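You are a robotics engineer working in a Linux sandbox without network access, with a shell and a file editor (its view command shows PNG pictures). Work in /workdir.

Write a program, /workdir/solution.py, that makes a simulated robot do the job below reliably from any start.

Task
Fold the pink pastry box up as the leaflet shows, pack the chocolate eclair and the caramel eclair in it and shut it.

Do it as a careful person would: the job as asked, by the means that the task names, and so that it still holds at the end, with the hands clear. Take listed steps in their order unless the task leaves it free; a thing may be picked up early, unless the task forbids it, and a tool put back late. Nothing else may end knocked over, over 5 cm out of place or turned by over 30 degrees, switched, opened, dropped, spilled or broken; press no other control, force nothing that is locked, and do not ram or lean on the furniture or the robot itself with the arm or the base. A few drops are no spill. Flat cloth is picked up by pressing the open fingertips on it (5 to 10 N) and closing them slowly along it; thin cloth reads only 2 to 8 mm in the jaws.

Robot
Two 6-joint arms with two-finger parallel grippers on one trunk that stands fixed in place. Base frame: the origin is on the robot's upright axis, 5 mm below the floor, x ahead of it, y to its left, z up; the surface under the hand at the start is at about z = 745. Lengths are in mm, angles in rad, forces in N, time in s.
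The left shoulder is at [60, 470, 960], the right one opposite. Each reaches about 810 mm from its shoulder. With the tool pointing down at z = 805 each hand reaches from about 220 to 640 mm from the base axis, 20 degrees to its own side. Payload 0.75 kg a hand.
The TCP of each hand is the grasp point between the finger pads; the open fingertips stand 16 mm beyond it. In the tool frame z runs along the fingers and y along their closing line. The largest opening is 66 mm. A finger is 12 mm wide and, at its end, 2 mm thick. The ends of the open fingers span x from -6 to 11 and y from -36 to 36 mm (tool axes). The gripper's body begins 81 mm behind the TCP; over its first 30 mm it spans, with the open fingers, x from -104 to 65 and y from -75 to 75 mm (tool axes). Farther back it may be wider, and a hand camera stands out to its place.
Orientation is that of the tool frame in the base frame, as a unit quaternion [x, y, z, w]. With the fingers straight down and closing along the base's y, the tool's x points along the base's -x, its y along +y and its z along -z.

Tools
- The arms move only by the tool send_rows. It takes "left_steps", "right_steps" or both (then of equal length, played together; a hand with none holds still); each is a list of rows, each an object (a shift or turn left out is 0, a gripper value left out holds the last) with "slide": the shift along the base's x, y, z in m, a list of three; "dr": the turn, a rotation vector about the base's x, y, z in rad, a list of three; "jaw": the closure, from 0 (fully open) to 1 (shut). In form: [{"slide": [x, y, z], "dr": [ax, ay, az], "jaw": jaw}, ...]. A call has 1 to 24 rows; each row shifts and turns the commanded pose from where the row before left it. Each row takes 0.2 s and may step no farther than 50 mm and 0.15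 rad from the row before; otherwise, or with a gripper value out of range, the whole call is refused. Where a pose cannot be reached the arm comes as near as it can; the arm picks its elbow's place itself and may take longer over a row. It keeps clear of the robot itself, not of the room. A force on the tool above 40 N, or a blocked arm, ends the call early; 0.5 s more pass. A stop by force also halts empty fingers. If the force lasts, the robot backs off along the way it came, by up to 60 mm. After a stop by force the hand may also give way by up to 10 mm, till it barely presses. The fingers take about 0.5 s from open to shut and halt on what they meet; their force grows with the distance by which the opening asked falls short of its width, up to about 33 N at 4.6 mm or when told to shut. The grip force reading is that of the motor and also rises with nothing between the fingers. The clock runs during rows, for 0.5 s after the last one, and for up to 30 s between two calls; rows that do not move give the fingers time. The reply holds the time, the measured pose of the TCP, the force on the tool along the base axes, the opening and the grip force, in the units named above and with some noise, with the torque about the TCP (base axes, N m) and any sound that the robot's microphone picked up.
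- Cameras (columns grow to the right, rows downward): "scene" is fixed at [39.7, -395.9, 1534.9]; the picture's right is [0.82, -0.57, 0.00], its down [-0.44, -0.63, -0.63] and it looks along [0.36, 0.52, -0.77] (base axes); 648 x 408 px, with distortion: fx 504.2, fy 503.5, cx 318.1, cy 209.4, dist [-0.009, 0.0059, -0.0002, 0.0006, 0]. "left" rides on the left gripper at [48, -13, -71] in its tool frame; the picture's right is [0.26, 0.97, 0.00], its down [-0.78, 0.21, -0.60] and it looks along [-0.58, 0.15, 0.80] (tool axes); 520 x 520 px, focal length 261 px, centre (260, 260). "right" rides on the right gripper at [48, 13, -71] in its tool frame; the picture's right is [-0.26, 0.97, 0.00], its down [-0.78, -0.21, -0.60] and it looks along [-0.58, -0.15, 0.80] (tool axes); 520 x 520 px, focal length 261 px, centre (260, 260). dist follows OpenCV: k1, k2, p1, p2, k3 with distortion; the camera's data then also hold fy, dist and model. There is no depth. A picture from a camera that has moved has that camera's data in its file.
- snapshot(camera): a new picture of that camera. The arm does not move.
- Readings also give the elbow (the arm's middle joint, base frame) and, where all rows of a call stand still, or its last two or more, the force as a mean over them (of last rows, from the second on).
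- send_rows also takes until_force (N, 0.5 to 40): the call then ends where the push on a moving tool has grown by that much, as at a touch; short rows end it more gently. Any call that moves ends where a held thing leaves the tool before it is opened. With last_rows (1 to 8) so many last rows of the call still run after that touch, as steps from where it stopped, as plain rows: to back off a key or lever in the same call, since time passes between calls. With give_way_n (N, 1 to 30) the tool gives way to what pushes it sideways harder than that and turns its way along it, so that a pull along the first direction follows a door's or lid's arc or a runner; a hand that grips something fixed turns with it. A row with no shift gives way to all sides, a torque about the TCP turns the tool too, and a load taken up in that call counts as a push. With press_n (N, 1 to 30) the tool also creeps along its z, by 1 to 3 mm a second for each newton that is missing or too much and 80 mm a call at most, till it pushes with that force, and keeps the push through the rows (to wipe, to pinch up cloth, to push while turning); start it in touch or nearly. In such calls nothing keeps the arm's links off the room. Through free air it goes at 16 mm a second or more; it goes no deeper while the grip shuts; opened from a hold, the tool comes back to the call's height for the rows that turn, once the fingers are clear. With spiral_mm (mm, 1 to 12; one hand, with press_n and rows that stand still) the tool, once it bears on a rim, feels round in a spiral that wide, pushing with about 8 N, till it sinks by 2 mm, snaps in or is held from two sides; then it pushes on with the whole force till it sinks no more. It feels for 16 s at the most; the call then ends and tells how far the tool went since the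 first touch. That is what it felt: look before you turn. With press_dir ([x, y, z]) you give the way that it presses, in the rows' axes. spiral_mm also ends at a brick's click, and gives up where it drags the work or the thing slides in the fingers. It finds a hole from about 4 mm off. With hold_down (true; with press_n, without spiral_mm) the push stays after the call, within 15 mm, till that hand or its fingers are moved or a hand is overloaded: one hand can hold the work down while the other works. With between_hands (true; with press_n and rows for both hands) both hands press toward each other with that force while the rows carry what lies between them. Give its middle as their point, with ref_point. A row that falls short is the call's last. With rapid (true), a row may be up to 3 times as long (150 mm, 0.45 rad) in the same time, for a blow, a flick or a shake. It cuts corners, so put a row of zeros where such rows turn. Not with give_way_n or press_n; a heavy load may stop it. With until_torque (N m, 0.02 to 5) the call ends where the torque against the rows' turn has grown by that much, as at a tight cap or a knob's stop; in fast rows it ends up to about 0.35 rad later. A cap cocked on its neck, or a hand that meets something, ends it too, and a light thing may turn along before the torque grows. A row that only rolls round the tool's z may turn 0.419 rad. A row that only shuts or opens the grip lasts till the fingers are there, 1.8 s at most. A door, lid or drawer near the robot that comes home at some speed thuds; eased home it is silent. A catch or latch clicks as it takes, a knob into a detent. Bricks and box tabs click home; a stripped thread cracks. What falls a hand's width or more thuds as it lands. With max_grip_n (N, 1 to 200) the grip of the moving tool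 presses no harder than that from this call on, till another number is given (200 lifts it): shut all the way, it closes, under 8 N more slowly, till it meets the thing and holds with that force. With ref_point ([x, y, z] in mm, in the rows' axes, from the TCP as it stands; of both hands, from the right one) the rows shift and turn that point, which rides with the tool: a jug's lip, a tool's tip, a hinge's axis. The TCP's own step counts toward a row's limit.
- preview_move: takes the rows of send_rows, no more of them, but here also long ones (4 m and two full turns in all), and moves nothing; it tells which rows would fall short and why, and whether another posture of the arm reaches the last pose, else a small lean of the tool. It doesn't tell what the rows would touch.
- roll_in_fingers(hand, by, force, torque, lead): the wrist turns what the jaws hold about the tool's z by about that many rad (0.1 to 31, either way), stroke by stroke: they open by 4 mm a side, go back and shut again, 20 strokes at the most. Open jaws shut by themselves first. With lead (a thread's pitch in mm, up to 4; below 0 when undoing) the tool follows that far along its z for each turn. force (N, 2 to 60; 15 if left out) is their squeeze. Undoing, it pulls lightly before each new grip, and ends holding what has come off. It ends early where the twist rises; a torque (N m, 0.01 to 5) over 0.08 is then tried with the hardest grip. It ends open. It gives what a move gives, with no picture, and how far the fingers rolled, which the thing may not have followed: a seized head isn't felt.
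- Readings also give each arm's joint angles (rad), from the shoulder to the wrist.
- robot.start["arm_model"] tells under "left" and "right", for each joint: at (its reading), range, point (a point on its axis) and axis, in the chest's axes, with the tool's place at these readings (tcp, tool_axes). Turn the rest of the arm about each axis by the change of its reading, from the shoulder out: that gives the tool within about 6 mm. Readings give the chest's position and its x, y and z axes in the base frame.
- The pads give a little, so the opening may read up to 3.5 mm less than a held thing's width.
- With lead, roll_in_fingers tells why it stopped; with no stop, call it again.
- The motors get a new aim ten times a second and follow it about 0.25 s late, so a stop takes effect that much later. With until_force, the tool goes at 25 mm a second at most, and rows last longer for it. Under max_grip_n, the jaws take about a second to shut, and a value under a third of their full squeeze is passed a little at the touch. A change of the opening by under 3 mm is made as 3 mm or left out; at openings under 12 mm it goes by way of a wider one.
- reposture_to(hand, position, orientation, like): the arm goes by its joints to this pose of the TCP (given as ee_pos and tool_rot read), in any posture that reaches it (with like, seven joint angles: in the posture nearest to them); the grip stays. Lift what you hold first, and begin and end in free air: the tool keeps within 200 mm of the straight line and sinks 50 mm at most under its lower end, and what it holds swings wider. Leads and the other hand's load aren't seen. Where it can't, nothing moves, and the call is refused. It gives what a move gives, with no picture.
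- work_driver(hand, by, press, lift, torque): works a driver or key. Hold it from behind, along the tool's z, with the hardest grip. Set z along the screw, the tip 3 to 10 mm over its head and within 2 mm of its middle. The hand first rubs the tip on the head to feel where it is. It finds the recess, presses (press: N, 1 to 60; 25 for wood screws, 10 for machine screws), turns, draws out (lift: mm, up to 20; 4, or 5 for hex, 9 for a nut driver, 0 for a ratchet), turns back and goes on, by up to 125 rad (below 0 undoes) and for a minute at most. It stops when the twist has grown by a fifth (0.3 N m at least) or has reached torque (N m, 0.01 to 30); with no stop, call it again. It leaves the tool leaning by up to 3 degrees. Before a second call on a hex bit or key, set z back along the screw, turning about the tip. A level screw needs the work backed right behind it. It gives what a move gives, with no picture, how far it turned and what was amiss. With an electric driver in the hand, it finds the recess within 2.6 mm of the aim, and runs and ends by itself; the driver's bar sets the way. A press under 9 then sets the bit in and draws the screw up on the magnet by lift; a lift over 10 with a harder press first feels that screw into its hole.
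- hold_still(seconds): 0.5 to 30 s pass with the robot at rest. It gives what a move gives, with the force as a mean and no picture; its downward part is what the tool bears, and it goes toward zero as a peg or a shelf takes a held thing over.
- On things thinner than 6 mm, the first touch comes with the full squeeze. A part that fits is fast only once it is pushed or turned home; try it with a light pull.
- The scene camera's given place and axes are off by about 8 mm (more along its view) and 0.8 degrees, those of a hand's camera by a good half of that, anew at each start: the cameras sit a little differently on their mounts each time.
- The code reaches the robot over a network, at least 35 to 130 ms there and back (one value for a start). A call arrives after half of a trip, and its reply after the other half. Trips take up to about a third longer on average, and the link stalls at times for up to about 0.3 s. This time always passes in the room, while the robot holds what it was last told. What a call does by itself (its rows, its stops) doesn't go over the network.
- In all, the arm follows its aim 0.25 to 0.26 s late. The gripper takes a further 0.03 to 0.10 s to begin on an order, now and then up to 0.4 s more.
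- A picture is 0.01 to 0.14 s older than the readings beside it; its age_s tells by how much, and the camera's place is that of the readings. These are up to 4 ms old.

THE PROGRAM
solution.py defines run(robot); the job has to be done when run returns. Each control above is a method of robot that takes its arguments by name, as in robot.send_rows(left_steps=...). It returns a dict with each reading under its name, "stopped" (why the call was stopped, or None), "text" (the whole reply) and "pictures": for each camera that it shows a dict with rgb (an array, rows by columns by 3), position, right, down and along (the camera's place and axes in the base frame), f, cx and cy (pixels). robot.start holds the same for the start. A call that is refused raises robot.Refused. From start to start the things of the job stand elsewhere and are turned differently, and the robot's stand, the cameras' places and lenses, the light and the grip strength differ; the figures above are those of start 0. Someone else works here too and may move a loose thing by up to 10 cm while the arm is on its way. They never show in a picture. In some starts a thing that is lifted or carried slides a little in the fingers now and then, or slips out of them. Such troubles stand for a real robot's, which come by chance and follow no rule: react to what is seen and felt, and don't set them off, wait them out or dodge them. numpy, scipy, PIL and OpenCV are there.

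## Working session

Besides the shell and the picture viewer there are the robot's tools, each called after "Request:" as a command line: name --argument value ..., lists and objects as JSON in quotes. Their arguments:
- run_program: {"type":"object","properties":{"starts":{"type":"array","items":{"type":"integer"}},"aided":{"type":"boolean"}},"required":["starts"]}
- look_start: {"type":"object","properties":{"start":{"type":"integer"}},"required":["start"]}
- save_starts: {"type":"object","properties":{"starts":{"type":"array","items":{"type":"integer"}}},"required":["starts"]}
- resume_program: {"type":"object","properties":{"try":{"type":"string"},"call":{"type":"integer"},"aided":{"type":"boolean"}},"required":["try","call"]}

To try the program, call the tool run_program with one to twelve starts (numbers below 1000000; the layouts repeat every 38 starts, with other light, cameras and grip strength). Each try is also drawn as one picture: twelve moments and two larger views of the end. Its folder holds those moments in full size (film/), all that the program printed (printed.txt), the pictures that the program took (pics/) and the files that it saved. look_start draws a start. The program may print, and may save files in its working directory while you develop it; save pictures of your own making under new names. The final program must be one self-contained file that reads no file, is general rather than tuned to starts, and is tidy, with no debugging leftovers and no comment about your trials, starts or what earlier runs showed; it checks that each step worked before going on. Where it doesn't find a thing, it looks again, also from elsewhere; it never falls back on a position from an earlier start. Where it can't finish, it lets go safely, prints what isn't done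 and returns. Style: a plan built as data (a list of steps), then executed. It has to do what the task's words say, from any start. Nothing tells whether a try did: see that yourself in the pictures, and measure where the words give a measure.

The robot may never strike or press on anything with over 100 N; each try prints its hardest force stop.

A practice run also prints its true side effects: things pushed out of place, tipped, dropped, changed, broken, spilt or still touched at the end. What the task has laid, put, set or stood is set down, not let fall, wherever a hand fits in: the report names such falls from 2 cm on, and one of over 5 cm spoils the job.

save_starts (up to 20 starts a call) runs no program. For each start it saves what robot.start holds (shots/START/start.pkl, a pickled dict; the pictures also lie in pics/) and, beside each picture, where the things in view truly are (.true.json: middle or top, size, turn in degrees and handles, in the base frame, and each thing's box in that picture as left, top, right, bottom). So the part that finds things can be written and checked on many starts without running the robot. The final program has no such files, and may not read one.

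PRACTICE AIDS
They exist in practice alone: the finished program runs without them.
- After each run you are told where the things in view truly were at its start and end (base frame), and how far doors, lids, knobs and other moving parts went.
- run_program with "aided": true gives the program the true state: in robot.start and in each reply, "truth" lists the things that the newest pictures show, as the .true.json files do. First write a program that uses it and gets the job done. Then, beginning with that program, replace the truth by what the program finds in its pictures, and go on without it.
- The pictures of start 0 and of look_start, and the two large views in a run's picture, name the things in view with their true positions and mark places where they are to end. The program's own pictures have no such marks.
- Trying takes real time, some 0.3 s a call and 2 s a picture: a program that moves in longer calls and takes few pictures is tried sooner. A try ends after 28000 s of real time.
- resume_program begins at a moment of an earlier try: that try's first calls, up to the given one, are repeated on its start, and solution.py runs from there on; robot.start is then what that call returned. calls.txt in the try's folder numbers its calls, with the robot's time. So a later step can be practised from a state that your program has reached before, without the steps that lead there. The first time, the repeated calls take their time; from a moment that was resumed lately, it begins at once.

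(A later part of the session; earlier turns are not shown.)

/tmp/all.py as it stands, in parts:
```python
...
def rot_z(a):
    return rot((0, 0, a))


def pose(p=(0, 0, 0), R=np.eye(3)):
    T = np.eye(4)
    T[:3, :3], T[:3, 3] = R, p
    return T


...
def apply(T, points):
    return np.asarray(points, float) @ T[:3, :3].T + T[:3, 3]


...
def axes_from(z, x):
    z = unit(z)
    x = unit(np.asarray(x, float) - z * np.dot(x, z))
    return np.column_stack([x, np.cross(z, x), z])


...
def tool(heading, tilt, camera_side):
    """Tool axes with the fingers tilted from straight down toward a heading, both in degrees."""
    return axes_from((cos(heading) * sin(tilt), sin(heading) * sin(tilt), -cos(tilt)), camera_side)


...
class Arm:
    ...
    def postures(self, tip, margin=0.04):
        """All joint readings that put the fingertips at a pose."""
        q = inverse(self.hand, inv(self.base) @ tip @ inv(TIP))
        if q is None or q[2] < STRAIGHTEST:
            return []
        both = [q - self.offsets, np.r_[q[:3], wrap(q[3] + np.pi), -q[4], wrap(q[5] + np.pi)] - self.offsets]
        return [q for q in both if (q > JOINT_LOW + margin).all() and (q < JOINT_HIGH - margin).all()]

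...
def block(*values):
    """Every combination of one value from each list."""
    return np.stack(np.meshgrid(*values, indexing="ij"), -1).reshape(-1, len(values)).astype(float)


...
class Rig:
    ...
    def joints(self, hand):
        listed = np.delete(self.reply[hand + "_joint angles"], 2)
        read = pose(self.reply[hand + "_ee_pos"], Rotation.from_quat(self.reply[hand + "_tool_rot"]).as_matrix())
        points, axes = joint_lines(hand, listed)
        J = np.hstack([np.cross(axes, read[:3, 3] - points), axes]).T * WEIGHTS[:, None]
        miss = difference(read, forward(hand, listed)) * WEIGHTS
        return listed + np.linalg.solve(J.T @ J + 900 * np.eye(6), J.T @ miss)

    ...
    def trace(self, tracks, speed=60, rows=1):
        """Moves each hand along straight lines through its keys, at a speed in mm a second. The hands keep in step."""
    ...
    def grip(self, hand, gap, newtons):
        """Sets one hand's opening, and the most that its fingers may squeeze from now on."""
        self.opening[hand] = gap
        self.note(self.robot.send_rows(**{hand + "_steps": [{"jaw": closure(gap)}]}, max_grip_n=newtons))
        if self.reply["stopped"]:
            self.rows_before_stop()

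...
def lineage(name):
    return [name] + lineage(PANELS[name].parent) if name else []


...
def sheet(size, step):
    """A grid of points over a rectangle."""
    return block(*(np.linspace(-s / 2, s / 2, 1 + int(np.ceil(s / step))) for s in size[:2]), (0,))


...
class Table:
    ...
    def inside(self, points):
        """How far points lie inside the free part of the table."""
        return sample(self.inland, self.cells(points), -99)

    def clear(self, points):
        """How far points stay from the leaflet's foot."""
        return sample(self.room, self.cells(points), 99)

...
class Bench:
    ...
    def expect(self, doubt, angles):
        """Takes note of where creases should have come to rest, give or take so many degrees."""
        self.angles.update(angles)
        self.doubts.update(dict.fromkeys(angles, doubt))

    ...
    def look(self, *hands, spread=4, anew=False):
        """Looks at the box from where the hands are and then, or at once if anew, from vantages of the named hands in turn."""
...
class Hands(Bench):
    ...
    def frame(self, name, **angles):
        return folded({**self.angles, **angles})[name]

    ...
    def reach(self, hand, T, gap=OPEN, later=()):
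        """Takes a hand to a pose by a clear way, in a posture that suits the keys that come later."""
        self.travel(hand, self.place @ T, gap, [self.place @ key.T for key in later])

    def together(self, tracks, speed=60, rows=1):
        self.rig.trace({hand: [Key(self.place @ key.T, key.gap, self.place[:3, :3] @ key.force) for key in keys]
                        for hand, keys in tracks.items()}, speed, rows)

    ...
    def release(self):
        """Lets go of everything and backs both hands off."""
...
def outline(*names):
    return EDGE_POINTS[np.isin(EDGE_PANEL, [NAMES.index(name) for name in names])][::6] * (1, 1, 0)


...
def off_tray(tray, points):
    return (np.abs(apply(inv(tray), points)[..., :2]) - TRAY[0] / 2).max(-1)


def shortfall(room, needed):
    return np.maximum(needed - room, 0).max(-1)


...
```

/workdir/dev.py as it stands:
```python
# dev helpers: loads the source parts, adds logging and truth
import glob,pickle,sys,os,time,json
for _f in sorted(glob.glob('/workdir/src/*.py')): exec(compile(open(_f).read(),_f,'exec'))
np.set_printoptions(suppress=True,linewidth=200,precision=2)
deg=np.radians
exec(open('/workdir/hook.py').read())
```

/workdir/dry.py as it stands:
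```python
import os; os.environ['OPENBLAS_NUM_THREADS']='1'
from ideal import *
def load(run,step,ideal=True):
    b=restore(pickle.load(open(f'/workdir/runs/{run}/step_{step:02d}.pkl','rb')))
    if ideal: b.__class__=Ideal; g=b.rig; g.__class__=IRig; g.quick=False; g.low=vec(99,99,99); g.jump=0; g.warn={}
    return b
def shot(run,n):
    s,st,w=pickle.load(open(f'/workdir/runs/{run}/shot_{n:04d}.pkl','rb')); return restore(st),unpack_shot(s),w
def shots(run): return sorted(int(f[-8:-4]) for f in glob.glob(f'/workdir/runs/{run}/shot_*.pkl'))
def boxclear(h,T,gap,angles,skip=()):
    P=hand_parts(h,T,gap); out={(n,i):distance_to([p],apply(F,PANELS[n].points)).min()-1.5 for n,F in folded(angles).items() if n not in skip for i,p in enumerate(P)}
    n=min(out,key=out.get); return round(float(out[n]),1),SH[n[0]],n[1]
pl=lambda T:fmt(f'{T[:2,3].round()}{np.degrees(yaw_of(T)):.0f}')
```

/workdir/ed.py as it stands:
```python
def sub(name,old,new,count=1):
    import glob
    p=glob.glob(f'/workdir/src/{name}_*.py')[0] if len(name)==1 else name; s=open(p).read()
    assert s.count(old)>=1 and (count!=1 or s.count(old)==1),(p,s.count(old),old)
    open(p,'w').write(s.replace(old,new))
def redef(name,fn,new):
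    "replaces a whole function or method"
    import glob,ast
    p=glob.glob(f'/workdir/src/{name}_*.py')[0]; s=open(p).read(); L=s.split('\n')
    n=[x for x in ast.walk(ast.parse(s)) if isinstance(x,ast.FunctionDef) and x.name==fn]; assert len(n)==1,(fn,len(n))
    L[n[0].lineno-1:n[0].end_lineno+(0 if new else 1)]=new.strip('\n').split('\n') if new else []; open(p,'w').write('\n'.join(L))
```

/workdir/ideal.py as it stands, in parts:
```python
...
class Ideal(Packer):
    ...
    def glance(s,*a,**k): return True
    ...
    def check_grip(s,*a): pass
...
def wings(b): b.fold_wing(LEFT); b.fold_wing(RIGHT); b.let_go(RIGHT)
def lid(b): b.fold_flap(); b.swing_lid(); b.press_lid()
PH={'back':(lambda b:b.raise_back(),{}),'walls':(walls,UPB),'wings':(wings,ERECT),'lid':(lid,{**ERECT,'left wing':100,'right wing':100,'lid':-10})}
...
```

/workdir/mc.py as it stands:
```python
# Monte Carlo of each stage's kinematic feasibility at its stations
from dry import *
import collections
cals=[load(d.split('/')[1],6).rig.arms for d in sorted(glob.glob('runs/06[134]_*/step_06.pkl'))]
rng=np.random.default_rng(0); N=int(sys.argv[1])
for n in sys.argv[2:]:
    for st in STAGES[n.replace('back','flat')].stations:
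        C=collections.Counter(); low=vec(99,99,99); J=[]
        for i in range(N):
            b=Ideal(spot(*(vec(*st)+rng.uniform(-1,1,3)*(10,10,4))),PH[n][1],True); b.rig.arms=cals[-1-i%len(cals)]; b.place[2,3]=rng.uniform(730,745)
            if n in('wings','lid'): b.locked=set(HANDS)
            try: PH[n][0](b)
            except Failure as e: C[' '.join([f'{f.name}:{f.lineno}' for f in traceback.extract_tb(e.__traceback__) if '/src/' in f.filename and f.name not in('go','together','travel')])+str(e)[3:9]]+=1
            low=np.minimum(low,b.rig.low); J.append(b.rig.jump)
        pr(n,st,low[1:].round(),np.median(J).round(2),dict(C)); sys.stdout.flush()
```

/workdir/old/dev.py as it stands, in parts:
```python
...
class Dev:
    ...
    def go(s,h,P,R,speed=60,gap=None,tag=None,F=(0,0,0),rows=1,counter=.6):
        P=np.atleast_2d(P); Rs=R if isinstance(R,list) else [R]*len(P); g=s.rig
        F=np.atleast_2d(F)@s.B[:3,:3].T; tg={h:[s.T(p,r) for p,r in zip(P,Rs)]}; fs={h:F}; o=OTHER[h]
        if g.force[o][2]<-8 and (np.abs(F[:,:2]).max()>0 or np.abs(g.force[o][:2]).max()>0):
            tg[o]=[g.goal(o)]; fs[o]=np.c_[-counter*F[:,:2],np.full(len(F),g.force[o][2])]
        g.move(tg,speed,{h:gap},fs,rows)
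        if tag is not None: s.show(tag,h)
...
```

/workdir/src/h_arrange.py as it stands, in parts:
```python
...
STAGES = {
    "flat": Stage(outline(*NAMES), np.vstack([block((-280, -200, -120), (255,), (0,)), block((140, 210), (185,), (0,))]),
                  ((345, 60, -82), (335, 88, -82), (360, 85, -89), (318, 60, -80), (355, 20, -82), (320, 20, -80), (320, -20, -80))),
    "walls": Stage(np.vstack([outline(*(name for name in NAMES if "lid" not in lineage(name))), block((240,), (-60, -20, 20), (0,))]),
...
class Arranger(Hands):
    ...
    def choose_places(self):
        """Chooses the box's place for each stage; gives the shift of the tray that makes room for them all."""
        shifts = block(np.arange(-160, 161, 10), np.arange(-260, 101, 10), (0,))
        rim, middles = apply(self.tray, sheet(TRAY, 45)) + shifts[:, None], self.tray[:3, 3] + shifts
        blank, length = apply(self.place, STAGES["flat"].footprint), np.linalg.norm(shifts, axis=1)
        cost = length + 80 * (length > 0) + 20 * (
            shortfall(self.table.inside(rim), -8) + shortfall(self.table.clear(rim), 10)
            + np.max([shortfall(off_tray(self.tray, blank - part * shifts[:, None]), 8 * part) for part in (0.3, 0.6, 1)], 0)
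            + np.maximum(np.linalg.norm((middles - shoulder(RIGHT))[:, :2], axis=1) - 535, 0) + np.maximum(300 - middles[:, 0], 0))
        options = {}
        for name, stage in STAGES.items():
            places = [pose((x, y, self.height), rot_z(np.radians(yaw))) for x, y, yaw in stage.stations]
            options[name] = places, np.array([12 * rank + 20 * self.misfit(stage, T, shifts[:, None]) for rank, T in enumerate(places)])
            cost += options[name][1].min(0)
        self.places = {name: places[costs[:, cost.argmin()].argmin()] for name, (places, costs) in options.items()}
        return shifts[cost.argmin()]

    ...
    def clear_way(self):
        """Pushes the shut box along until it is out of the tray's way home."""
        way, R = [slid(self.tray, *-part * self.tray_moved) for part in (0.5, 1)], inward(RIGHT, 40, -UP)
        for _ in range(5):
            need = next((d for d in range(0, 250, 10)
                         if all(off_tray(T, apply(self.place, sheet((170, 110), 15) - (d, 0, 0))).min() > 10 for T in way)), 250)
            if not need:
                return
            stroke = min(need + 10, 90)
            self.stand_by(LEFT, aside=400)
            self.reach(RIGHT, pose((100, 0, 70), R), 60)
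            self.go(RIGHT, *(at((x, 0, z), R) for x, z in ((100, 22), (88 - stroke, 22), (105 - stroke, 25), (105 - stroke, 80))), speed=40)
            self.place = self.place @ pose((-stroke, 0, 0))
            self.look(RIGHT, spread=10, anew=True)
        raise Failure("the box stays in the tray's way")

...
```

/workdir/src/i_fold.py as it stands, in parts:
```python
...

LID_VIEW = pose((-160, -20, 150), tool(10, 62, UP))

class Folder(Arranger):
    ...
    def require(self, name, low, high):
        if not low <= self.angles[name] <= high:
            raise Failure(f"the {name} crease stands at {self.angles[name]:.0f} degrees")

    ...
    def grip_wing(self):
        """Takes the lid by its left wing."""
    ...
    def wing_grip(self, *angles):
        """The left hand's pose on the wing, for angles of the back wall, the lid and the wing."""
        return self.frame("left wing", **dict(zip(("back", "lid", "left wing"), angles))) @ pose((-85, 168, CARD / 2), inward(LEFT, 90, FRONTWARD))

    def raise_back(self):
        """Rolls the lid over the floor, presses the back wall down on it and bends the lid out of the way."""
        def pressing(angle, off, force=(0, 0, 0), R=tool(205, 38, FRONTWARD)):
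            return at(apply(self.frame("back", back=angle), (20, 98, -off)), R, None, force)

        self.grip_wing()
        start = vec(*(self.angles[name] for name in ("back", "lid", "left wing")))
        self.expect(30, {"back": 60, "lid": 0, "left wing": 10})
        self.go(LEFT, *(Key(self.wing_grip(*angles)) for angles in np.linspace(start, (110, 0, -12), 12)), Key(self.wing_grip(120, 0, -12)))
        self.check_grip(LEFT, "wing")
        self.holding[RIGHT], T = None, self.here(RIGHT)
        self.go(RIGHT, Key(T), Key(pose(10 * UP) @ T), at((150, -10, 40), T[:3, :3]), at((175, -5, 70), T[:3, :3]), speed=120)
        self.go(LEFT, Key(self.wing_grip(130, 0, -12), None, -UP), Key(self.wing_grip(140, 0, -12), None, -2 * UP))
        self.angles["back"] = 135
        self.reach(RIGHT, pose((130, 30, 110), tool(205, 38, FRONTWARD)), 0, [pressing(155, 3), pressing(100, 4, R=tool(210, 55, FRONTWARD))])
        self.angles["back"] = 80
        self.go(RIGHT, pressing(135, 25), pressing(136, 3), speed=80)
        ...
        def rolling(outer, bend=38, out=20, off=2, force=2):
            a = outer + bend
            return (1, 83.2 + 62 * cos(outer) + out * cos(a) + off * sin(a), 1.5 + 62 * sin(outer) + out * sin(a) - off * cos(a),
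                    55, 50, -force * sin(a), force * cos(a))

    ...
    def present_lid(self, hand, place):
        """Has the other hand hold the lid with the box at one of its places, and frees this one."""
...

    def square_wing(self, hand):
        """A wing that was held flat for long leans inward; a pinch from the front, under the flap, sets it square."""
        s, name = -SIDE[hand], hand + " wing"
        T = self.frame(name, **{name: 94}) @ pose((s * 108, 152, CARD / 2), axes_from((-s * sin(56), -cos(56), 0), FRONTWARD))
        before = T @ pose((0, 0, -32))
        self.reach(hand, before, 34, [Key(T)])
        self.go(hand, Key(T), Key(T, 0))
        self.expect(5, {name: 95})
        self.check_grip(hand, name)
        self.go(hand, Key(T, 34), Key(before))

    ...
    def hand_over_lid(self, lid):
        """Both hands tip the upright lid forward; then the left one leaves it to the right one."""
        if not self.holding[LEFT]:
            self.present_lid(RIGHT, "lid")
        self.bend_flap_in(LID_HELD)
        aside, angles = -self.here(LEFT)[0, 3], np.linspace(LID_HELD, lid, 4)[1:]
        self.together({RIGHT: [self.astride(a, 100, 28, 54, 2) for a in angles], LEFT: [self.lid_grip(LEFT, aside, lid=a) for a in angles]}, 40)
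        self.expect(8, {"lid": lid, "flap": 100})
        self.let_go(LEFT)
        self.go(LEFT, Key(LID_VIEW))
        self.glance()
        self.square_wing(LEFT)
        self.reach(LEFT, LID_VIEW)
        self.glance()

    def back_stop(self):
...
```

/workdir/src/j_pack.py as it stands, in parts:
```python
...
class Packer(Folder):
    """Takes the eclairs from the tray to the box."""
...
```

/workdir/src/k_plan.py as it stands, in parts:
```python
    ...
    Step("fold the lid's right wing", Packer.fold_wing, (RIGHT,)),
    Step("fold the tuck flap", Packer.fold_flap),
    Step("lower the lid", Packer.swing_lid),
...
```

```bash
cd /workdir && grep -h "^look" runs/06[679]*/log.txt | grep -E "fold_flap|swing_lid" | grep -E "BAD|lw=|rw=" | cut -c1-170; grep -n "def glance" -A22 hook.py | head -50; grep -h "BAD" runs/06[679]*/log.txt | cut -c1-150
```

```text
62:def glance(b,*a,**k):
63-    if not D.log: return _glance(b,*a,**k)
64-    D.shots=[]; before=b.place; t0=time.process_time(); ok=_glance(b,*a,**k); s=b.sighting; t=true_place(b.height)
65-    pickle.dump((D.shots,a,k),open(f'glance_{D.calls:04d}.pkl','wb'))
66-    o=f'  look#{D.calls} {where()} {time.process_time()-t0:.0f}s '
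67-    pl=lambda T:f'{T[:2,3].round()}{np.degrees(yaw_of(T)):.0f}'
68-    if ok: o+=f"sh{s.share():.2f} n{s.matched.sum()} moved{pl(inv(before)@b.place)}"
69-    else: o+='BAD'
70-    if t: o+=' err'+pl(inv(t[0])@b.place)
71-    o+=''.join(f" {SH[n]}={v:.0f}/{ANG.get(n,np.nan):.0f}" for n,v in b.angles.items() if abs(v-ANG.get(n,v))>4)
72-    both(o); return ok
73-Bench.glance=glance
74-_play=Rig.play
75-def play(g,paths):
76-    if not any(s in where() for s in getattr(D,'slow',())): return _play(g,paths)
77-    n=max(map(len,paths.values()))
78-    for i in range(0,n,D.chunk):
79-        _play(g,{h:p[i:i+D.chunk] for h,p in paths.items()})
80-        for c in D.cams: D.b.shoot(c)
81-Rig.play=play
82-def dev_run(robot,until=99,skip=(),tries=1,slow=(),chunk=2,cams=(),pre=''):
83-    D.slow,D.chunk,D.cams=slow,chunk,cams
84-    sys.stdout=open('out.txt','w',buffering=1); D.log=open('log.txt','w',buffering=1); robot=Proxy(robot); first=0
look#366 pack:120 carry_over:103 0s BAD err[-6 0]0 lt=90/85 li=90/95 rt=90/81 ri=90/98
look#210 fold_ear:172 look:192 5s BAD err[11 2]-6 B=85/70 lfe=15/19 lbe=-21/-16 rbe=85/71
look#388 pack:129 carry_over:112 1s BAD err[2 5]0 rt=90/81 ri=90/98
look#391 pack:129 carry_over:112 1s BAD err[4 1]-0 lt=90/84 li=90/95
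look#401 pack:130 lies_in_box:23 look:186 1s BAD err[4 1]-0 lt=90/84 li=90/95
look#417 pack:129 carry_over:112 1s BAD err[4 1]-0 lt=90/84 li=90/95
look#427 pack:130 lies_in_box:23 look:186 1s BAD err[3 6]1 lt=90/84 li=90/95
look#369 pack:129 carry_over:112 1s BAD err[-1 -5]0 rt=90/85
look#392 pack:129 carry_over:112 1s BAD err[-2 -5]0 rt=90/85
look#402 pack:130 lies_in_box:23 look:186 1s BAD err[-2 0]1 rt=90/85
look#405 pack:129 carry_over:112 0s BAD err[3 0]-0
look#415 pack:130 lies_in_box:23 look:186 1s BAD err[2 6]1
```

```bash
cd /workdir && python - <<'E'
from ed import *
redef('i','square_wing','''    def pinch_square(self, hand):
        """A wing that was squeezed flat leans inward afterwards; a pinch from the front sets it square."""
        s, name = -SIDE[hand], hand + " wing"
        R = axes_from((-s * sin(56), -cos(56), 0), FRONTWARD)
        T = self.frame(name, **{name: WING_SQUARE}) @ pose((s * 108, 152, CARD / 2), R)
        before = T @ pose((0, 0, -32))
        self.reach(hand, before, 34, [Key(T)])
        self.go(hand, Key(T), Key(T, 0))
        self.expect(5, {name: WING_SQUARE})
        self.check_grip(hand, name)
        self.go(hand, Key(T, 34), Key(before))

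    def square_wing(self, hand):
        self.present_lid(hand, "lid")
        self.pinch_square(hand)
        self.look(hand, anew=True)
        self.require(hand + " wing", 85, 110)
''')
sub('i','''        self.square_wing(LEFT)
        self.reach(LEFT, LID_VIEW)
        self.glance()
''','''        self.pinch_square(LEFT)
        self.reach(LEFT, LID_VIEW)
        self.glance()
        self.require("left wing", 85, 110)
''')
sub('i','''LID_VIEW = pose(''','''WING_SQUARE = 93.5
LID_VIEW = pose(''')
sub('i','''"""Both hands tip the upright lid forward; then the left one leaves it to the right one."""''','''"""Both hands tip the upright lid forward; then the left one lets go and squares the wing that it held."""''')
sub('k','''    Step("fold the tuck flap"''','''    Step("set the right wing square", Packer.square_wing, (RIGHT,)),
    Step("fold the tuck flap"''')
E
sed -i 's/def lid(b): b.fold_flap()/def lid(b): b.square_wing(RIGHT); b.fold_flap()/' ideal.py; python ideal.py | tail -1; python mc.py 12 lid
cat > wrapfmt.py <<'E'
# wraps long lines at the shallowest break point inside brackets; AST must stay the same
import ast,glob,io,tokenize,sys
LIM=120
def breaks(src):
    out={}; stack=[]; toks=list(tokenize.generate_tokens(io.StringIO(src).readline)); infs=0
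    for a,t,n in zip([None]+toks,toks,toks[1:]):
        if t.type==tokenize.FSTRING_START: infs+=1
        if t.type==tokenize.FSTRING_END: infs-=1
        if infs: continue
        if t.type==tokenize.OP and t.string in '([{': stack.append(t.end[1])
        elif t.type==tokenize.OP and t.string in ')]}': stack.pop()
        elif stack:
            if t.string==',' and n.start[0]==t.start[0] and n.type!=tokenize.NL and n.string not in ')]': out.setdefault(t.start[0],[]).append((n.start[1],len(stack),1.0,stack[-1]))
            elif t.string in('for','if','and','or','+','@','else','&') and a.end[0]==t.start[0] and a.end[1]<t.start[1]:
                out.setdefault(t.start[0],[]).append((t.start[1],len(stack),{'for':0,'if':0.3,'or':0.5,'and':0.6,'+':1.6,'&':1.6,'@':2.4,'else':1.2}[t.string],stack[-1]))
    return out
for f in sorted(glob.glob('src/*.py')):
    src=open(f).read(); ref=ast.dump(ast.parse(src)); skip=set()
    while True:
        L=src.split('\n'); i=next((i for i,l in enumerate(L) if len(l)>LIM and l not in skip),None)
        if i is None: break
        l=L[i]; c=[(d*3+p-col/200,col,ind,d) for col,d,p,ind in breaks(src).get(i+1,[]) if len(l[:col].rstrip())<=LIM and ind+len(l)-col<=LIM and ind<=62]
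        if not c or min(c)[3]>2: skip.add(l); print(f[4],i+1,l); continue
        _,col,ind,d=min(c); L[i:i+1]=[l[:col].rstrip(),' '*ind+l[col:]]; src='\n'.join(L)
    assert ast.dump(ast.parse(src))==ref
    if 'w' in sys.argv[1:]: open(f,'w').write(src)
E
cp -r src old/src_prewrap; python wrapfmt.py
```

```text
lid [35.73 19.62 15.56] 0.23 4 {}
lid (382, 0, -92) [18 11] 0.23 {}
lid (388, 25, -97) [14 11] 0.24 {}
b 19             np.linspace(corners[a], corners[b], 2 + int(np.linalg.norm(corners[a] - corners[b]) / step)) for a, b in edges]), axis=0)
b 41         ("front ear", "front", 80, [(80, -104.5), (102, -103.1), (127.3, -88.7), (127.3, -58.9), (122.4, -54.6), (80, -55)]),
b 46         ("wing", "lid", 71.9, [(71.9, 108.8), (83.6, 112.1), (94.1, 119), (106.5, 132.7), (117.8, 151.3), (117.7, 183.4), (71.9, 199.5)]))})
c 137         """A row through a straight wrist can fall short; the arm then gets there by its joints, unless it is nearly there and can't."""
c 183         """Moves an arm by its joints through the given joint vectors. The jaws narrow before that, or widen after it."""
c 228         """How far a hand, its load and its forearm stay from obstacle points, from the table and from the robot's stand."""
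d 69         """For points on edges: their pixels, the edges' outward normals there, and how moving a point shifts it along that."""
d 135     """Points along both faces' rims: place, direction, outward normal, panel number, and whether the card is cut there."""
d 246         """Whether most edges were found, in all views together or in one good one, and they pin the box's place down."""
d 262         """The best fit when each crease that is in real doubt, and whose panel wasn't found well, starts from other angles."""
e 43     """The tray's pose within reach of a place on the table, from its rim, a band of lines between plain faces; or None."""
f 132         """For each shot that shows the blank: the camera, the readings, the blank's pose in that camera and its weight."""
f 196         """Looks at the box from where the hands are and then, or at once if anew, from vantages of the named hands in turn."""
g 110         """The key of a hand that reaches round the lid from its side, its fingertips so far before and behind the outer face."""
h 10 Stage.__doc__ = "What a stage of the job needs free on the table and above it, and the places (x, y, degrees) that suit both arms."
h 14                   ((345, 60, -82), (335, 88, -82), (360, 85, -89), (318, 60, -80), (355, 20, -82), (320, 20, -80), (320, -20, -80))),
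h 15     "walls": Stage(np.vstack([outline(*(name for name in NAMES if "lid" not in lineage(name))), block((240,), (-60, -20, 20), (0,))]),
h 54             + np.max([shortfall(off_tray(self.tray, blank - part * shifts[:, None]), 8 * part) for part in (0.3, 0.6, 1)], 0)
h 79             T = self.tray @ pose(R=rot_z(quarter * np.pi / 2)) @ pose((TRAY[int(quarter) % 2] / 2 - 1, along, 5), tool(180, tilt, (0, camera, 0)))
h 128                          if all(off_tray(T, apply(self.place, sheet((170, 110), 15) - (d, 0, 0))).min() > 10 for T in way)), 250)
h 208             self.rig.trace({hand: [Key(poses[0]), *(Key(T, None, -6 * UP) for T in poses), Key(poses[-1]), Key(pose(30 * UP) @ poses[-1])]
i 73         return self.frame("left wing", **dict(zip(("back", "lid", "left wing"), angles))) @ pose((-85, 168, CARD / 2), inward(LEFT, 90, FRONTWARD))
i 95         self.together({RIGHT: [pressing(angle, 3, (0, -4, -force)) for angle, force in ((143, 8), (149, 13), (155, 16))],
i 96                        LEFT: [Key(self.wing_grip(*angles)) for angles in ((143, -5, -12), (149, -28, -10), (155, -56, -4))]}, 40)
i 102                                pressing(120, 4, (0, -1, -1), tool(210, 45, FRONTWARD)), pressing(100, 4, R=tool(210, 55, FRONTWARD))],
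i 103                        LEFT: [Key(self.wing_grip(back, lid, 0)) for back, lid in ((145, -38), (135, -30), (120, -28), (100, -28))]}, 50)
i 208         """Gets a finger under a side's far edge, rolls the outer wall upright and bends the inner wall over into the box."""
i 247         """Squeezes a rolled side together, so that its tab rides on the floor, and drags the tab into its slot with a light grip."""
i 364         """The right hand's key with its front finger on the flap or, without a flap angle, with its rear finger on the lid."""
i 395         """Sets the shut left fingers behind the back wall, so that the box cannot slide away from the push on its flap."""
i 410         """Brings the lid down with the flap bent to pass inside the front wall; then the rear finger pushes on alone."""
j 8 Berth.__doc__ = "Where an eclair lies across the floor, by how many degrees the hand leans away from the lid, and the height of release."
j 56         """Finds an eclair that has gone astray. The box is slid aside if need be, as the eclair may lean on it or lie behind it."""
j 64         """Brings the open hand over an eclair, until a look from there shows it where it was expected; gives the grip."""
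```

```bash
cd /workdir && python - <<'E'
import glob
def sub(old,new):
    fs=[f for f in glob.glob('src/*.py') if old in open(f).read()]
    assert len(fs)==1 and open(fs[0]).read().count(old)==1,(old,fs)
    s=open(fs[0]).read(); open(fs[0],'w').write(s.replace(old,new))
sub('''/ step)) for a, b in edges]), axis=0)''','''/ step))
            for a, b in edges]), axis=0)''')
sub('''        ("front ear", "front", 80, [''','''        ("front ear", "front", 80,
         [''')
sub('''(117.8, 151.3), (117.7''','''(117.8, 151.3),
                               (117.7''')
sub('''A row through a straight wrist can fall short; the arm then gets there by its joints, unless it is nearly there and can't.''','''A row through a straight wrist can fall short; the arm then gets there by its joints.''')
sub('''Moves an arm by its joints through the given joint vectors. The jaws narrow before that, or widen after it.''','''Moves an arm by its joints through some postures. The jaws narrow before that, or widen after it.''')
sub('''stay from obstacle points, from the table and from the robot's stand.''','''stay from obstacle points, the table and the robot's stand.''')
sub('''For points on edges: their pixels, the edges' outward normals there, and how moving a point shifts it along that.''','''For points on edges: their pixels, the outward normals there, and how a move shifts them along those.''')
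sub('''Points along both faces' rims: place, direction, outward normal, panel number, and whether the card is cut there.''','''Points along both faces' rims: place, direction, outward normal, panel number, and whether the edge is cut.''')
sub('''Whether most edges were found, in all views together or in one good one, and they pin the box's place down.''','''Whether most edges were found, in all views together or in one good one, and they fix the box's place.''')
sub('''The best fit when each crease that is in real doubt, and whose panel wasn't found well, starts from other angles.''','''The best fit when each doubtful crease whose panel wasn't found well starts from other angles.''')
sub('''The tray's pose within reach of a place on the table, from its rim, a band of lines between plain faces; or None.''','''The tray's pose within reach of a place, from its rim, a band of lines between plain faces; or None.''')
sub('''For each shot that shows the blank: the camera, the readings, the blank's pose in that camera and its weight.''','''For each shot of the blank: the camera, the readings, the blank's pose in that camera and its weight.''')
sub('''Looks at the box from where the hands are and then, or at once if anew, from vantages of the named hands in turn.''','''Looks at the box from where the hands are and then, or at once if anew, from the named hands' vantages.''')
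sub('''The key of a hand that reaches round the lid from its side, its fingertips so far before and behind the outer face.''','''The key of a hand round the lid's side, its fingertips so far before and behind the lid's outer face.''')
sub('''"What a stage of the job needs free on the table and above it, and the places (x, y, degrees) that suit both arms."''','''"What a stage needs free on the table and above it, and the places (x, y, degrees) that suit the arms."''')
sub('''    "flat": Stage(outline(*NAMES), np.vstack(''','''    "flat": Stage(outline(*NAMES),
                  np.vstack(''')
sub('''(318, 60, -80), (355''','''(318, 60, -80),
                   (355''')
sub('''lineage(name))), block((240,)''','''lineage(name))),
                              block((240,)''')
sub('''        cost = length + 80 * (length > 0) + 20 * (
            shortfall(self.table.inside(rim), -8) + shortfall(self.table.clear(rim), 10)
            + np.max([shortfall(off_tray(self.tray, blank - part * shifts[:, None]), 8 * part) for part in (0.3, 0.6, 1)], 0)
''','''        sweep = [shortfall(off_tray(self.tray, blank - part * shifts[:, None]), 8 * part) for part in (0.3, 0.6, 1)]
        cost = length + 80 * (length > 0) + 20 * (
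            shortfall(self.table.inside(rim), -8) + shortfall(self.table.clear(rim), 10) + np.max(sweep, 0)
''')
sub('''            T = self.tray @ pose(R=rot_z(quarter * np.pi / 2)) @ pose((TRAY[int(quarter) % 2] / 2 - 1, along, 5), tool(180, tilt, (0, camera, 0)))
''','''            on_rim = pose((TRAY[int(quarter) % 2] / 2 - 1, along, 5), tool(180, tilt, (0, camera, 0)))
            T = self.tray @ pose(R=rot_z(quarter * np.pi / 2)) @ on_rim
''')
sub('''            need = next((d for d in range(0, 250, 10)
                         if all(off_tray(T, apply(self.place, sheet((170, 110), 15) - (d, 0, 0))).min() > 10 for T in way)), 250)
''','''            floors = {d: apply(self.place, sheet((170, 110), 15) - (d, 0, 0)) for d in range(0, 250, 10)}
            need = next((d for d, floor in floors.items() if all(off_tray(T, floor).min() > 10 for T in way)), 250)
''')
sub('''            self.rig.trace({hand: [Key(poses[0]), *(Key(T, None, -6 * UP) for T in poses), Key(poses[-1]), Key(pose(30 * UP) @ poses[-1])]
''','''            self.rig.trace({hand: [Key(poses[0]), *(Key(T, None, -6 * UP) for T in poses),
                                   Key(poses[-1]), Key(pose(30 * UP) @ poses[-1])]
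''')
sub('''        return self.frame("left wing", **dict(zip(("back", "lid", "left wing"), angles))) @ pose(''','''        wing = self.frame("left wing", **dict(zip(("back", "lid", "left wing"), angles)))
        return wing @ pose(''')
sub('''        self.grip_wing()
        start =''','''        def rolling(*stations):
            return [Key(self.wing_grip(*angles)) for angles in stations]

        self.grip_wing()
        start =''')
sub('''self.go(LEFT, *(Key(self.wing_grip(*angles)) for angles in np.linspace(start, (110, 0, -12), 12)), Key(self.wing_grip(120, 0, -12)))''','''self.go(LEFT, *rolling(*np.linspace(start, (110, 0, -12), 12), (120, 0, -12)))''')
sub('''        self.together({RIGHT: [pressing(angle, 3, (0, -4, -force)) for angle, force in ((143, 8), (149, 13), (155, 16))],
                       LEFT: [Key(self.wing_grip(*angles)) for angles in ((143, -5, -12), (149, -28, -10), (155, -56, -4))]}, 40)''','''        self.together({RIGHT: [pressing(a, 3, (0, -4, -force)) for a, force in ((143, 8), (149, 13), (155, 16))],
                       LEFT: rolling((143, -5, -12), (149, -28, -10), (155, -56, -4))}, 40)''')
sub('''FRONTWARD)), pressing(100, 4, R=tool(210, 55, FRONTWARD))],
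                       LEFT: [Key(self.wing_grip(back, lid, 0)) for back, lid in ((145, -38), (135, -30), (120, -28), (100, -28))]}, 50)''','''FRONTWARD)),
                               pressing(100, 4, R=tool(210, 55, FRONTWARD))],
                       LEFT: rolling((145, -38, 0), (135, -30, 0), (120, -28, 0), (100, -28, 0))}, 50)''')
sub('''Gets a finger under a side's far edge, rolls the outer wall upright and bends the inner wall over into the box.''','''Gets a finger under a side's far edge, rolls the outer wall upright and bends the inner wall over.''')
sub('''Squeezes a rolled side together, so that its tab rides on the floor, and drags the tab into its slot with a light grip.''','''Squeezes a rolled side together and, with a light grip, drags its tab down into the slot.''')
sub('''The right hand's key with its front finger on the flap or, without a flap angle, with its rear finger on the lid.''','''The right hand's key with its front finger on the flap or, with no flap angle, its rear one on the lid.''')
sub('''so that the box cannot slide away from the push on its flap.''','''so that the push on the flap cannot slide the box.''')
sub('''Brings the lid down with the flap bent to pass inside the front wall; then the rear finger pushes on alone.''','''Lowers the lid with the flap bent to pass inside the front wall; then the rear finger pushes on alone.''')
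sub('''"Where an eclair lies across the floor, by how many degrees the hand leans away from the lid, and the height of release."''','''"Where an eclair lies, by how many degrees the hand leans away from the lid, and the height of release."''')
sub('''Finds an eclair that has gone astray. The box is slid aside if need be, as the eclair may lean on it or lie behind it.''','''Finds an eclair that has gone astray, if need be after sliding the box aside, which may hide it.''')
sub('''Brings the open hand over an eclair, until a look from there shows it where it was expected; gives the grip.''','''Brings the open hand over an eclair, until a look from there shows it where expected; gives the grip.''')
E
cp -r src /tmp/src_mid; python wrapfmt.py w; diff -r /tmp/src_mid src | grep '^>' | cut -c3-
```

```text
            step = np.linalg.solve(J.T @ J + np.diag(steady**2 + wall),
                                   J.T @ (miss * weights) - steady**2 * (q - last) - wall * over)
        rim = np.vstack([np.linspace(a, b, 2 + int(np.linalg.norm(a - b) / 5))
                         for a, b in zip(self.outline, np.roll(self.outline, 1, 0))])
    "flap": Panel("lid", (0, 206.1),
                  mirrored([(67.3, 206.1), (67.2, 233.7), (65.4, 241.4), (60.8, 248), (54.5, 252.4), (46.5, 254.5)])),
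            heapq.heappush(routes,
                           (length + spans[route[-1], i] + spans[i, 1], length + spans[route[-1], i], route + [i]))
        change = q - self.aim[hand] + np.linalg.solve(J.T @ J + 25 * np.eye(6),
                                                      GIVE * (force - self.force[hand]) @ J[:3])
        paths = {hand: paths.get(hand) or [(self.aim[hand], self.opening[hand], self.force[hand])] * count
                 for hand in HANDS}
            rows = {hand: [(self.row(hand, *state), self.aim[hand], self.command[hand])
                           for state in path[done:done + 24]]
        tracks = {hand: [Key(self.goal(hand), self.opening[hand], self.force[hand]), *keys]
                  for hand, keys in tracks.items()}
                                       abs(keys[i + 1].gap - last.gap) / 9, np.linalg.norm(force - last.force) / 5,
                                       1e-3))
        moments = np.interp(np.linspace(0, marks[-1], max(rows, int(np.ceil(marks[-1]))) + 1)[1:], marks,
                            range(len(marks)))
            count = max(1, np.linalg.norm(steps[:, :3], axis=1).max() / 30,
                        np.linalg.norm(steps[:, 3:], axis=1).max() / 0.135,
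            rgb = cv2.undistort(rgb, np.vstack([np.c_[np.diag(self.focal), self.centre], (0, 0, 1)]),
                                vec(*picture["dist"]))
        fits = ((np.maximum(pinkness[:, :-12], pinkness[:, 3:-9]) > PINK + 0.04) & seen[:, :-12] & seen[:, 12:]
                & (drop > 7)
    inside, beside, beyond = (first_hit(frames, eye, view.rays(pixels[keep] + k * normals[keep]))
                              for k in (-1.5, 1.5, 3))
            T, moves = frames[NAMES.index(name)], np.array([name in lineage(other)
                                                            for other in NAMES])[EDGE_PANEL[samples]]
            J[:, column] = np.radians(np.cross(points - apply(T, PANELS[name].pivot), slopes) @ T[:3, :3]
                                      @ PANELS[name].axis) * moves
                best = max((seen for seen in others if seen.merit(name) > 5 and seen.merit() > to_beat),
                           key=Sighting.merit, default=best)
    points = np.vstack([rim * TRAY + (np.abs(rim) == 0.5) * np.sign(rim) * offset
                        for offset in np.arange(-11.5, 9, 2.5)])
        ground = block(np.arange(0, 720, CELL), np.arange(0, 1400, CELL),
                       (0,)).reshape(180, 350, 3) + (*self.CORNER, height)
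VANTAGES = (((0, 8, 0, 150), (-35, 35, 60, 110), (-10, 45, 140, 150), (10, 35, -80, 110), (10, 25, -140, 80),
             (60, 15, -40, 170)),
            ((0, 12, -70, 110), (-30, 55, -100, 130), (10, 45, -150, 110), (-40, 30, 10, 90), (10, 40, 80, 90),
             (-25, 50, 140, 130)))
        parts = [(STAND, np.eye(4))] + [(PANELS[name].solid, self.place @ T)
                                        for name, T in folded(self.angles).items() if hide_box]
        return View(picture, self.rig.arms[camera].camera(readings[camera][0])
                    if camera in HANDS else self.scene, parts)
        points = [box_points(self.place, self.angles),
                  points_of(hand_parts(other, self.rig.goal(other), self.rig.gap(other)))]
                if any(q[2] < 2.6 and self.rig.clearance(hand, q, OPEN, obstacles, self.height) > 25
                       for q in arm.postures(T, 0.1)):
        astray = sum(apart(self.rig.arms[hand].camera(readings[hand][0]) @ M, place) > 10
                     for hand, readings, M, _ in records if hand in HANDS)
                records.append((shot[0], shot[2], inv(view.T) @ sighting.seen_at[0],
                                np.linalg.cholesky(np.linalg.inv(doubt)).T))
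                out += [weight
                        @ difference(inv(self.rig.arms[hand].camera(readings[hand][0]) @ M) @ self.place, np.eye(4))
        fit = least_squares(misses, least_squares(misses, start, x_scale="jac").x, loss="soft_l1", x_scale="jac",
                            max_nfev=25)
            moved = Sighting(views, scan_box(views, self.place, self.angles, 120, 0.7), self.angles, (6, 6, 0.06),
                             self.doubts)
            seen = {kind: find_eclair(view, kind, pose(ON_TRAY) @ before, 130)
                    for kind in KINDS if kind not in self.packed}
        parts = [part for part, side in zip(hand_parts(LEFT, pose(start - frame[:3, 2] * middle, R), gap), (-1, 1))
                 if side != -finger]
        near, far = (middle, far) if min(distance_to(parts, card).min(),
                                         panel.solid.distance(points).min()) < 0 else (near, middle)
            tracks[other] = [Key(self.here(other), None,
                                 (-0.6 * key.force[0], -0.6 * key.force[1], self.rig.force[other][2])) for key in keys]
        T = self.frame("lid", **angles) @ pose((s * x, 163, (before - behind) / 2),
                                               axes_from((-s * sin(68), -cos(68), 0), (0, 1, 0)))
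                return self.lid_grip(hand, x, 1.5 + 33 * sin(angle) - 1.5 * cos(angle), np.interp(x, (45, 60), (2, 13)),
                                     force)
            self.reach(hand, self.lid_grip(hand, 115, 38, 10).T, 48,
                       [self.lid_grip(hand, 41), self.lid_grip(hand, 41, lid=5)])
            self.go(hand, *(pushing(angle, 3) for angle in range(70, 131, 15)), pushing(145, 2), pushing(160, 0),
                    self.lid_grip(hand, 41), speed=40)
            self.go(hand, *(self.lid_grip(hand, *station)
                            for station in ((43, 15, 3), (48, 32, 5), (55, 54, 12), (110, 54, 12))), speed=50)
            + np.maximum(np.linalg.norm((middles - shoulder(RIGHT))[:, :2], axis=1) - 535, 0)
                                                  + np.maximum(300 - middles[:, 0], 0))
            options[name] = places, np.array([12 * rank + 20 * self.misfit(stage, T, shifts[:, None])
                                              for rank, T in enumerate(places)])
        return (any(0.55 < q[2] < 2.75 for q in self.rig.arms[hand].postures(T, 0.15))
                and STAND.distance(points_of(body)).min() > 10
            grips.append((abs(tilt - 12) + abs(along) / 3 - 5 * room + 10 * T[:3, 0] @ unit(T[:3, 3] - shoulder(RIGHT)),
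                          T))
            self.go(RIGHT, *(at((x, 0, z), R) for x,
                             z in ((100, 22), (88 - stroke, 22), (105 - stroke, 25), (105 - stroke, 80))), speed=40)
                if all(self.table.inside(p[None])[0] > 15 and self.can_reach(hand, pose(p + 5 * UP, R), 0)
                       for p in ends):
        choices += [(np.linalg.norm((a[0] + b[0]) / 2 - BALANCE) - min(np.linalg.norm(a[0] - b[0]), 220),
                     {LEFT: a, RIGHT: b})
                    for a in holds[LEFT]
                    for b in holds[RIGHT] if min(T[1, :3] @ (a[0] - b[0]) for T in (self.place, stop)) > 90]
            tracks = {hand: [resting_on(*apply(T, spot + CARD * UP), R) for T in way]
                      for hand, (spot, R) in choice.items()}
            if len(tracks) == 1 or all(hands_apart(*(hand_parts(hand, tracks[hand][i], 0) for hand in HANDS)) > 25
                                       for i in (0, -1)):
        self.go(RIGHT, Key(T), Key(pose(10 * UP) @ T), at((150, -10, 40), T[:3, :3]), at((175, -5, 70), T[:3, :3]),
                speed=120)
        self.reach(RIGHT, pose((130, 30, 110), tool(205, 38, FRONTWARD)), 0,
                   [pressing(155, 3), pressing(100, 4, R=tool(210, 55, FRONTWARD))])
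        self.go(RIGHT, at((100, 68, 52), tool(200, 55, FRONTWARD)), at((170, 68, 65), tool(180, 50, FRONTWARD)),
                speed=120)
        self.expect(12, {"back": 85, "lid": -24, "left wing": 8, "right wing": 0, "left back ear": -15,
                         "right back ear": -15})
            return Key(touching(name, angles, (s * 114, 84 if wall == "back" else -84), R), 0,
                       force * folded(angles)[name][:3, 2])
        return [finger_at(out * x + (0, y, z),
                          rot((np.interp(x, (90, 150), (0.38, 0)), 0, 0)) @ inward(hand, tilt, FRONTWARD),
                          finger * out, gap, outward * out + upward * UP)
                for finger, x, z, tilt, gap, outward, upward in stations]
            return (1, 83.2 + 62 * cos(outer) + out * cos(a) + off * sin(a),
                    1.5 + 62 * sin(outer) + out * sin(a) - off * cos(a),
            run((1, 195, 20, 34, OPEN, -6, 2), (1, 187, 38, 50, OPEN, -3, 2), (1, 165, 45, 55, 58, -2, 1.5), y=-24,
                speed=30)
            return Key(self.frame(name, **{name: a})
                       @ pose((*spot, CARD / 2), axes_from((*pointing, 0), (*camera_side, 0))), gap)
        T = touching("lid", {}, (5, 167.5), R, gap,
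                     1) if flap is None else touching("flap", {"flap": flap}, (5, 206.1 + out), R, gap, -1)
        self.reach(RIGHT, self.astride(lid, 35, 5, 54, out=42).T, 54,
                   [self.astride(a, 114, 36, 45) for a in (max(lid, 8), 64)])
        self.together({RIGHT: [self.astride(a, 100, 28, 54, 2) for a in angles],
                       LEFT: [self.lid_grip(LEFT, aside, lid=a) for a in angles]}, 40)
        for T in sorted((slid(self.eclairs[kind], 0, 0, turn) for turn in (0, np.pi)),
                        key=lambda T: T[:3, 0] @ (T[:3, 3] - shoulder(RIGHT))):
        places = [place
                  for place in places if apart(place, self.place) > 22 and self.misfit(STAGES["wings"], place) < 8]
            self.travel(RIGHT, pose(60 * UP) @ choice[0], OPEN,
                        [self.place @ self.laid(kind) @ pose(70 * UP) @ choice[1]])
        spacing = min((abs((inv(T) @ other)[1, 3]) for other in self.eclairs.values() if apart(T, other) < 80),
                      default=OPEN)
```

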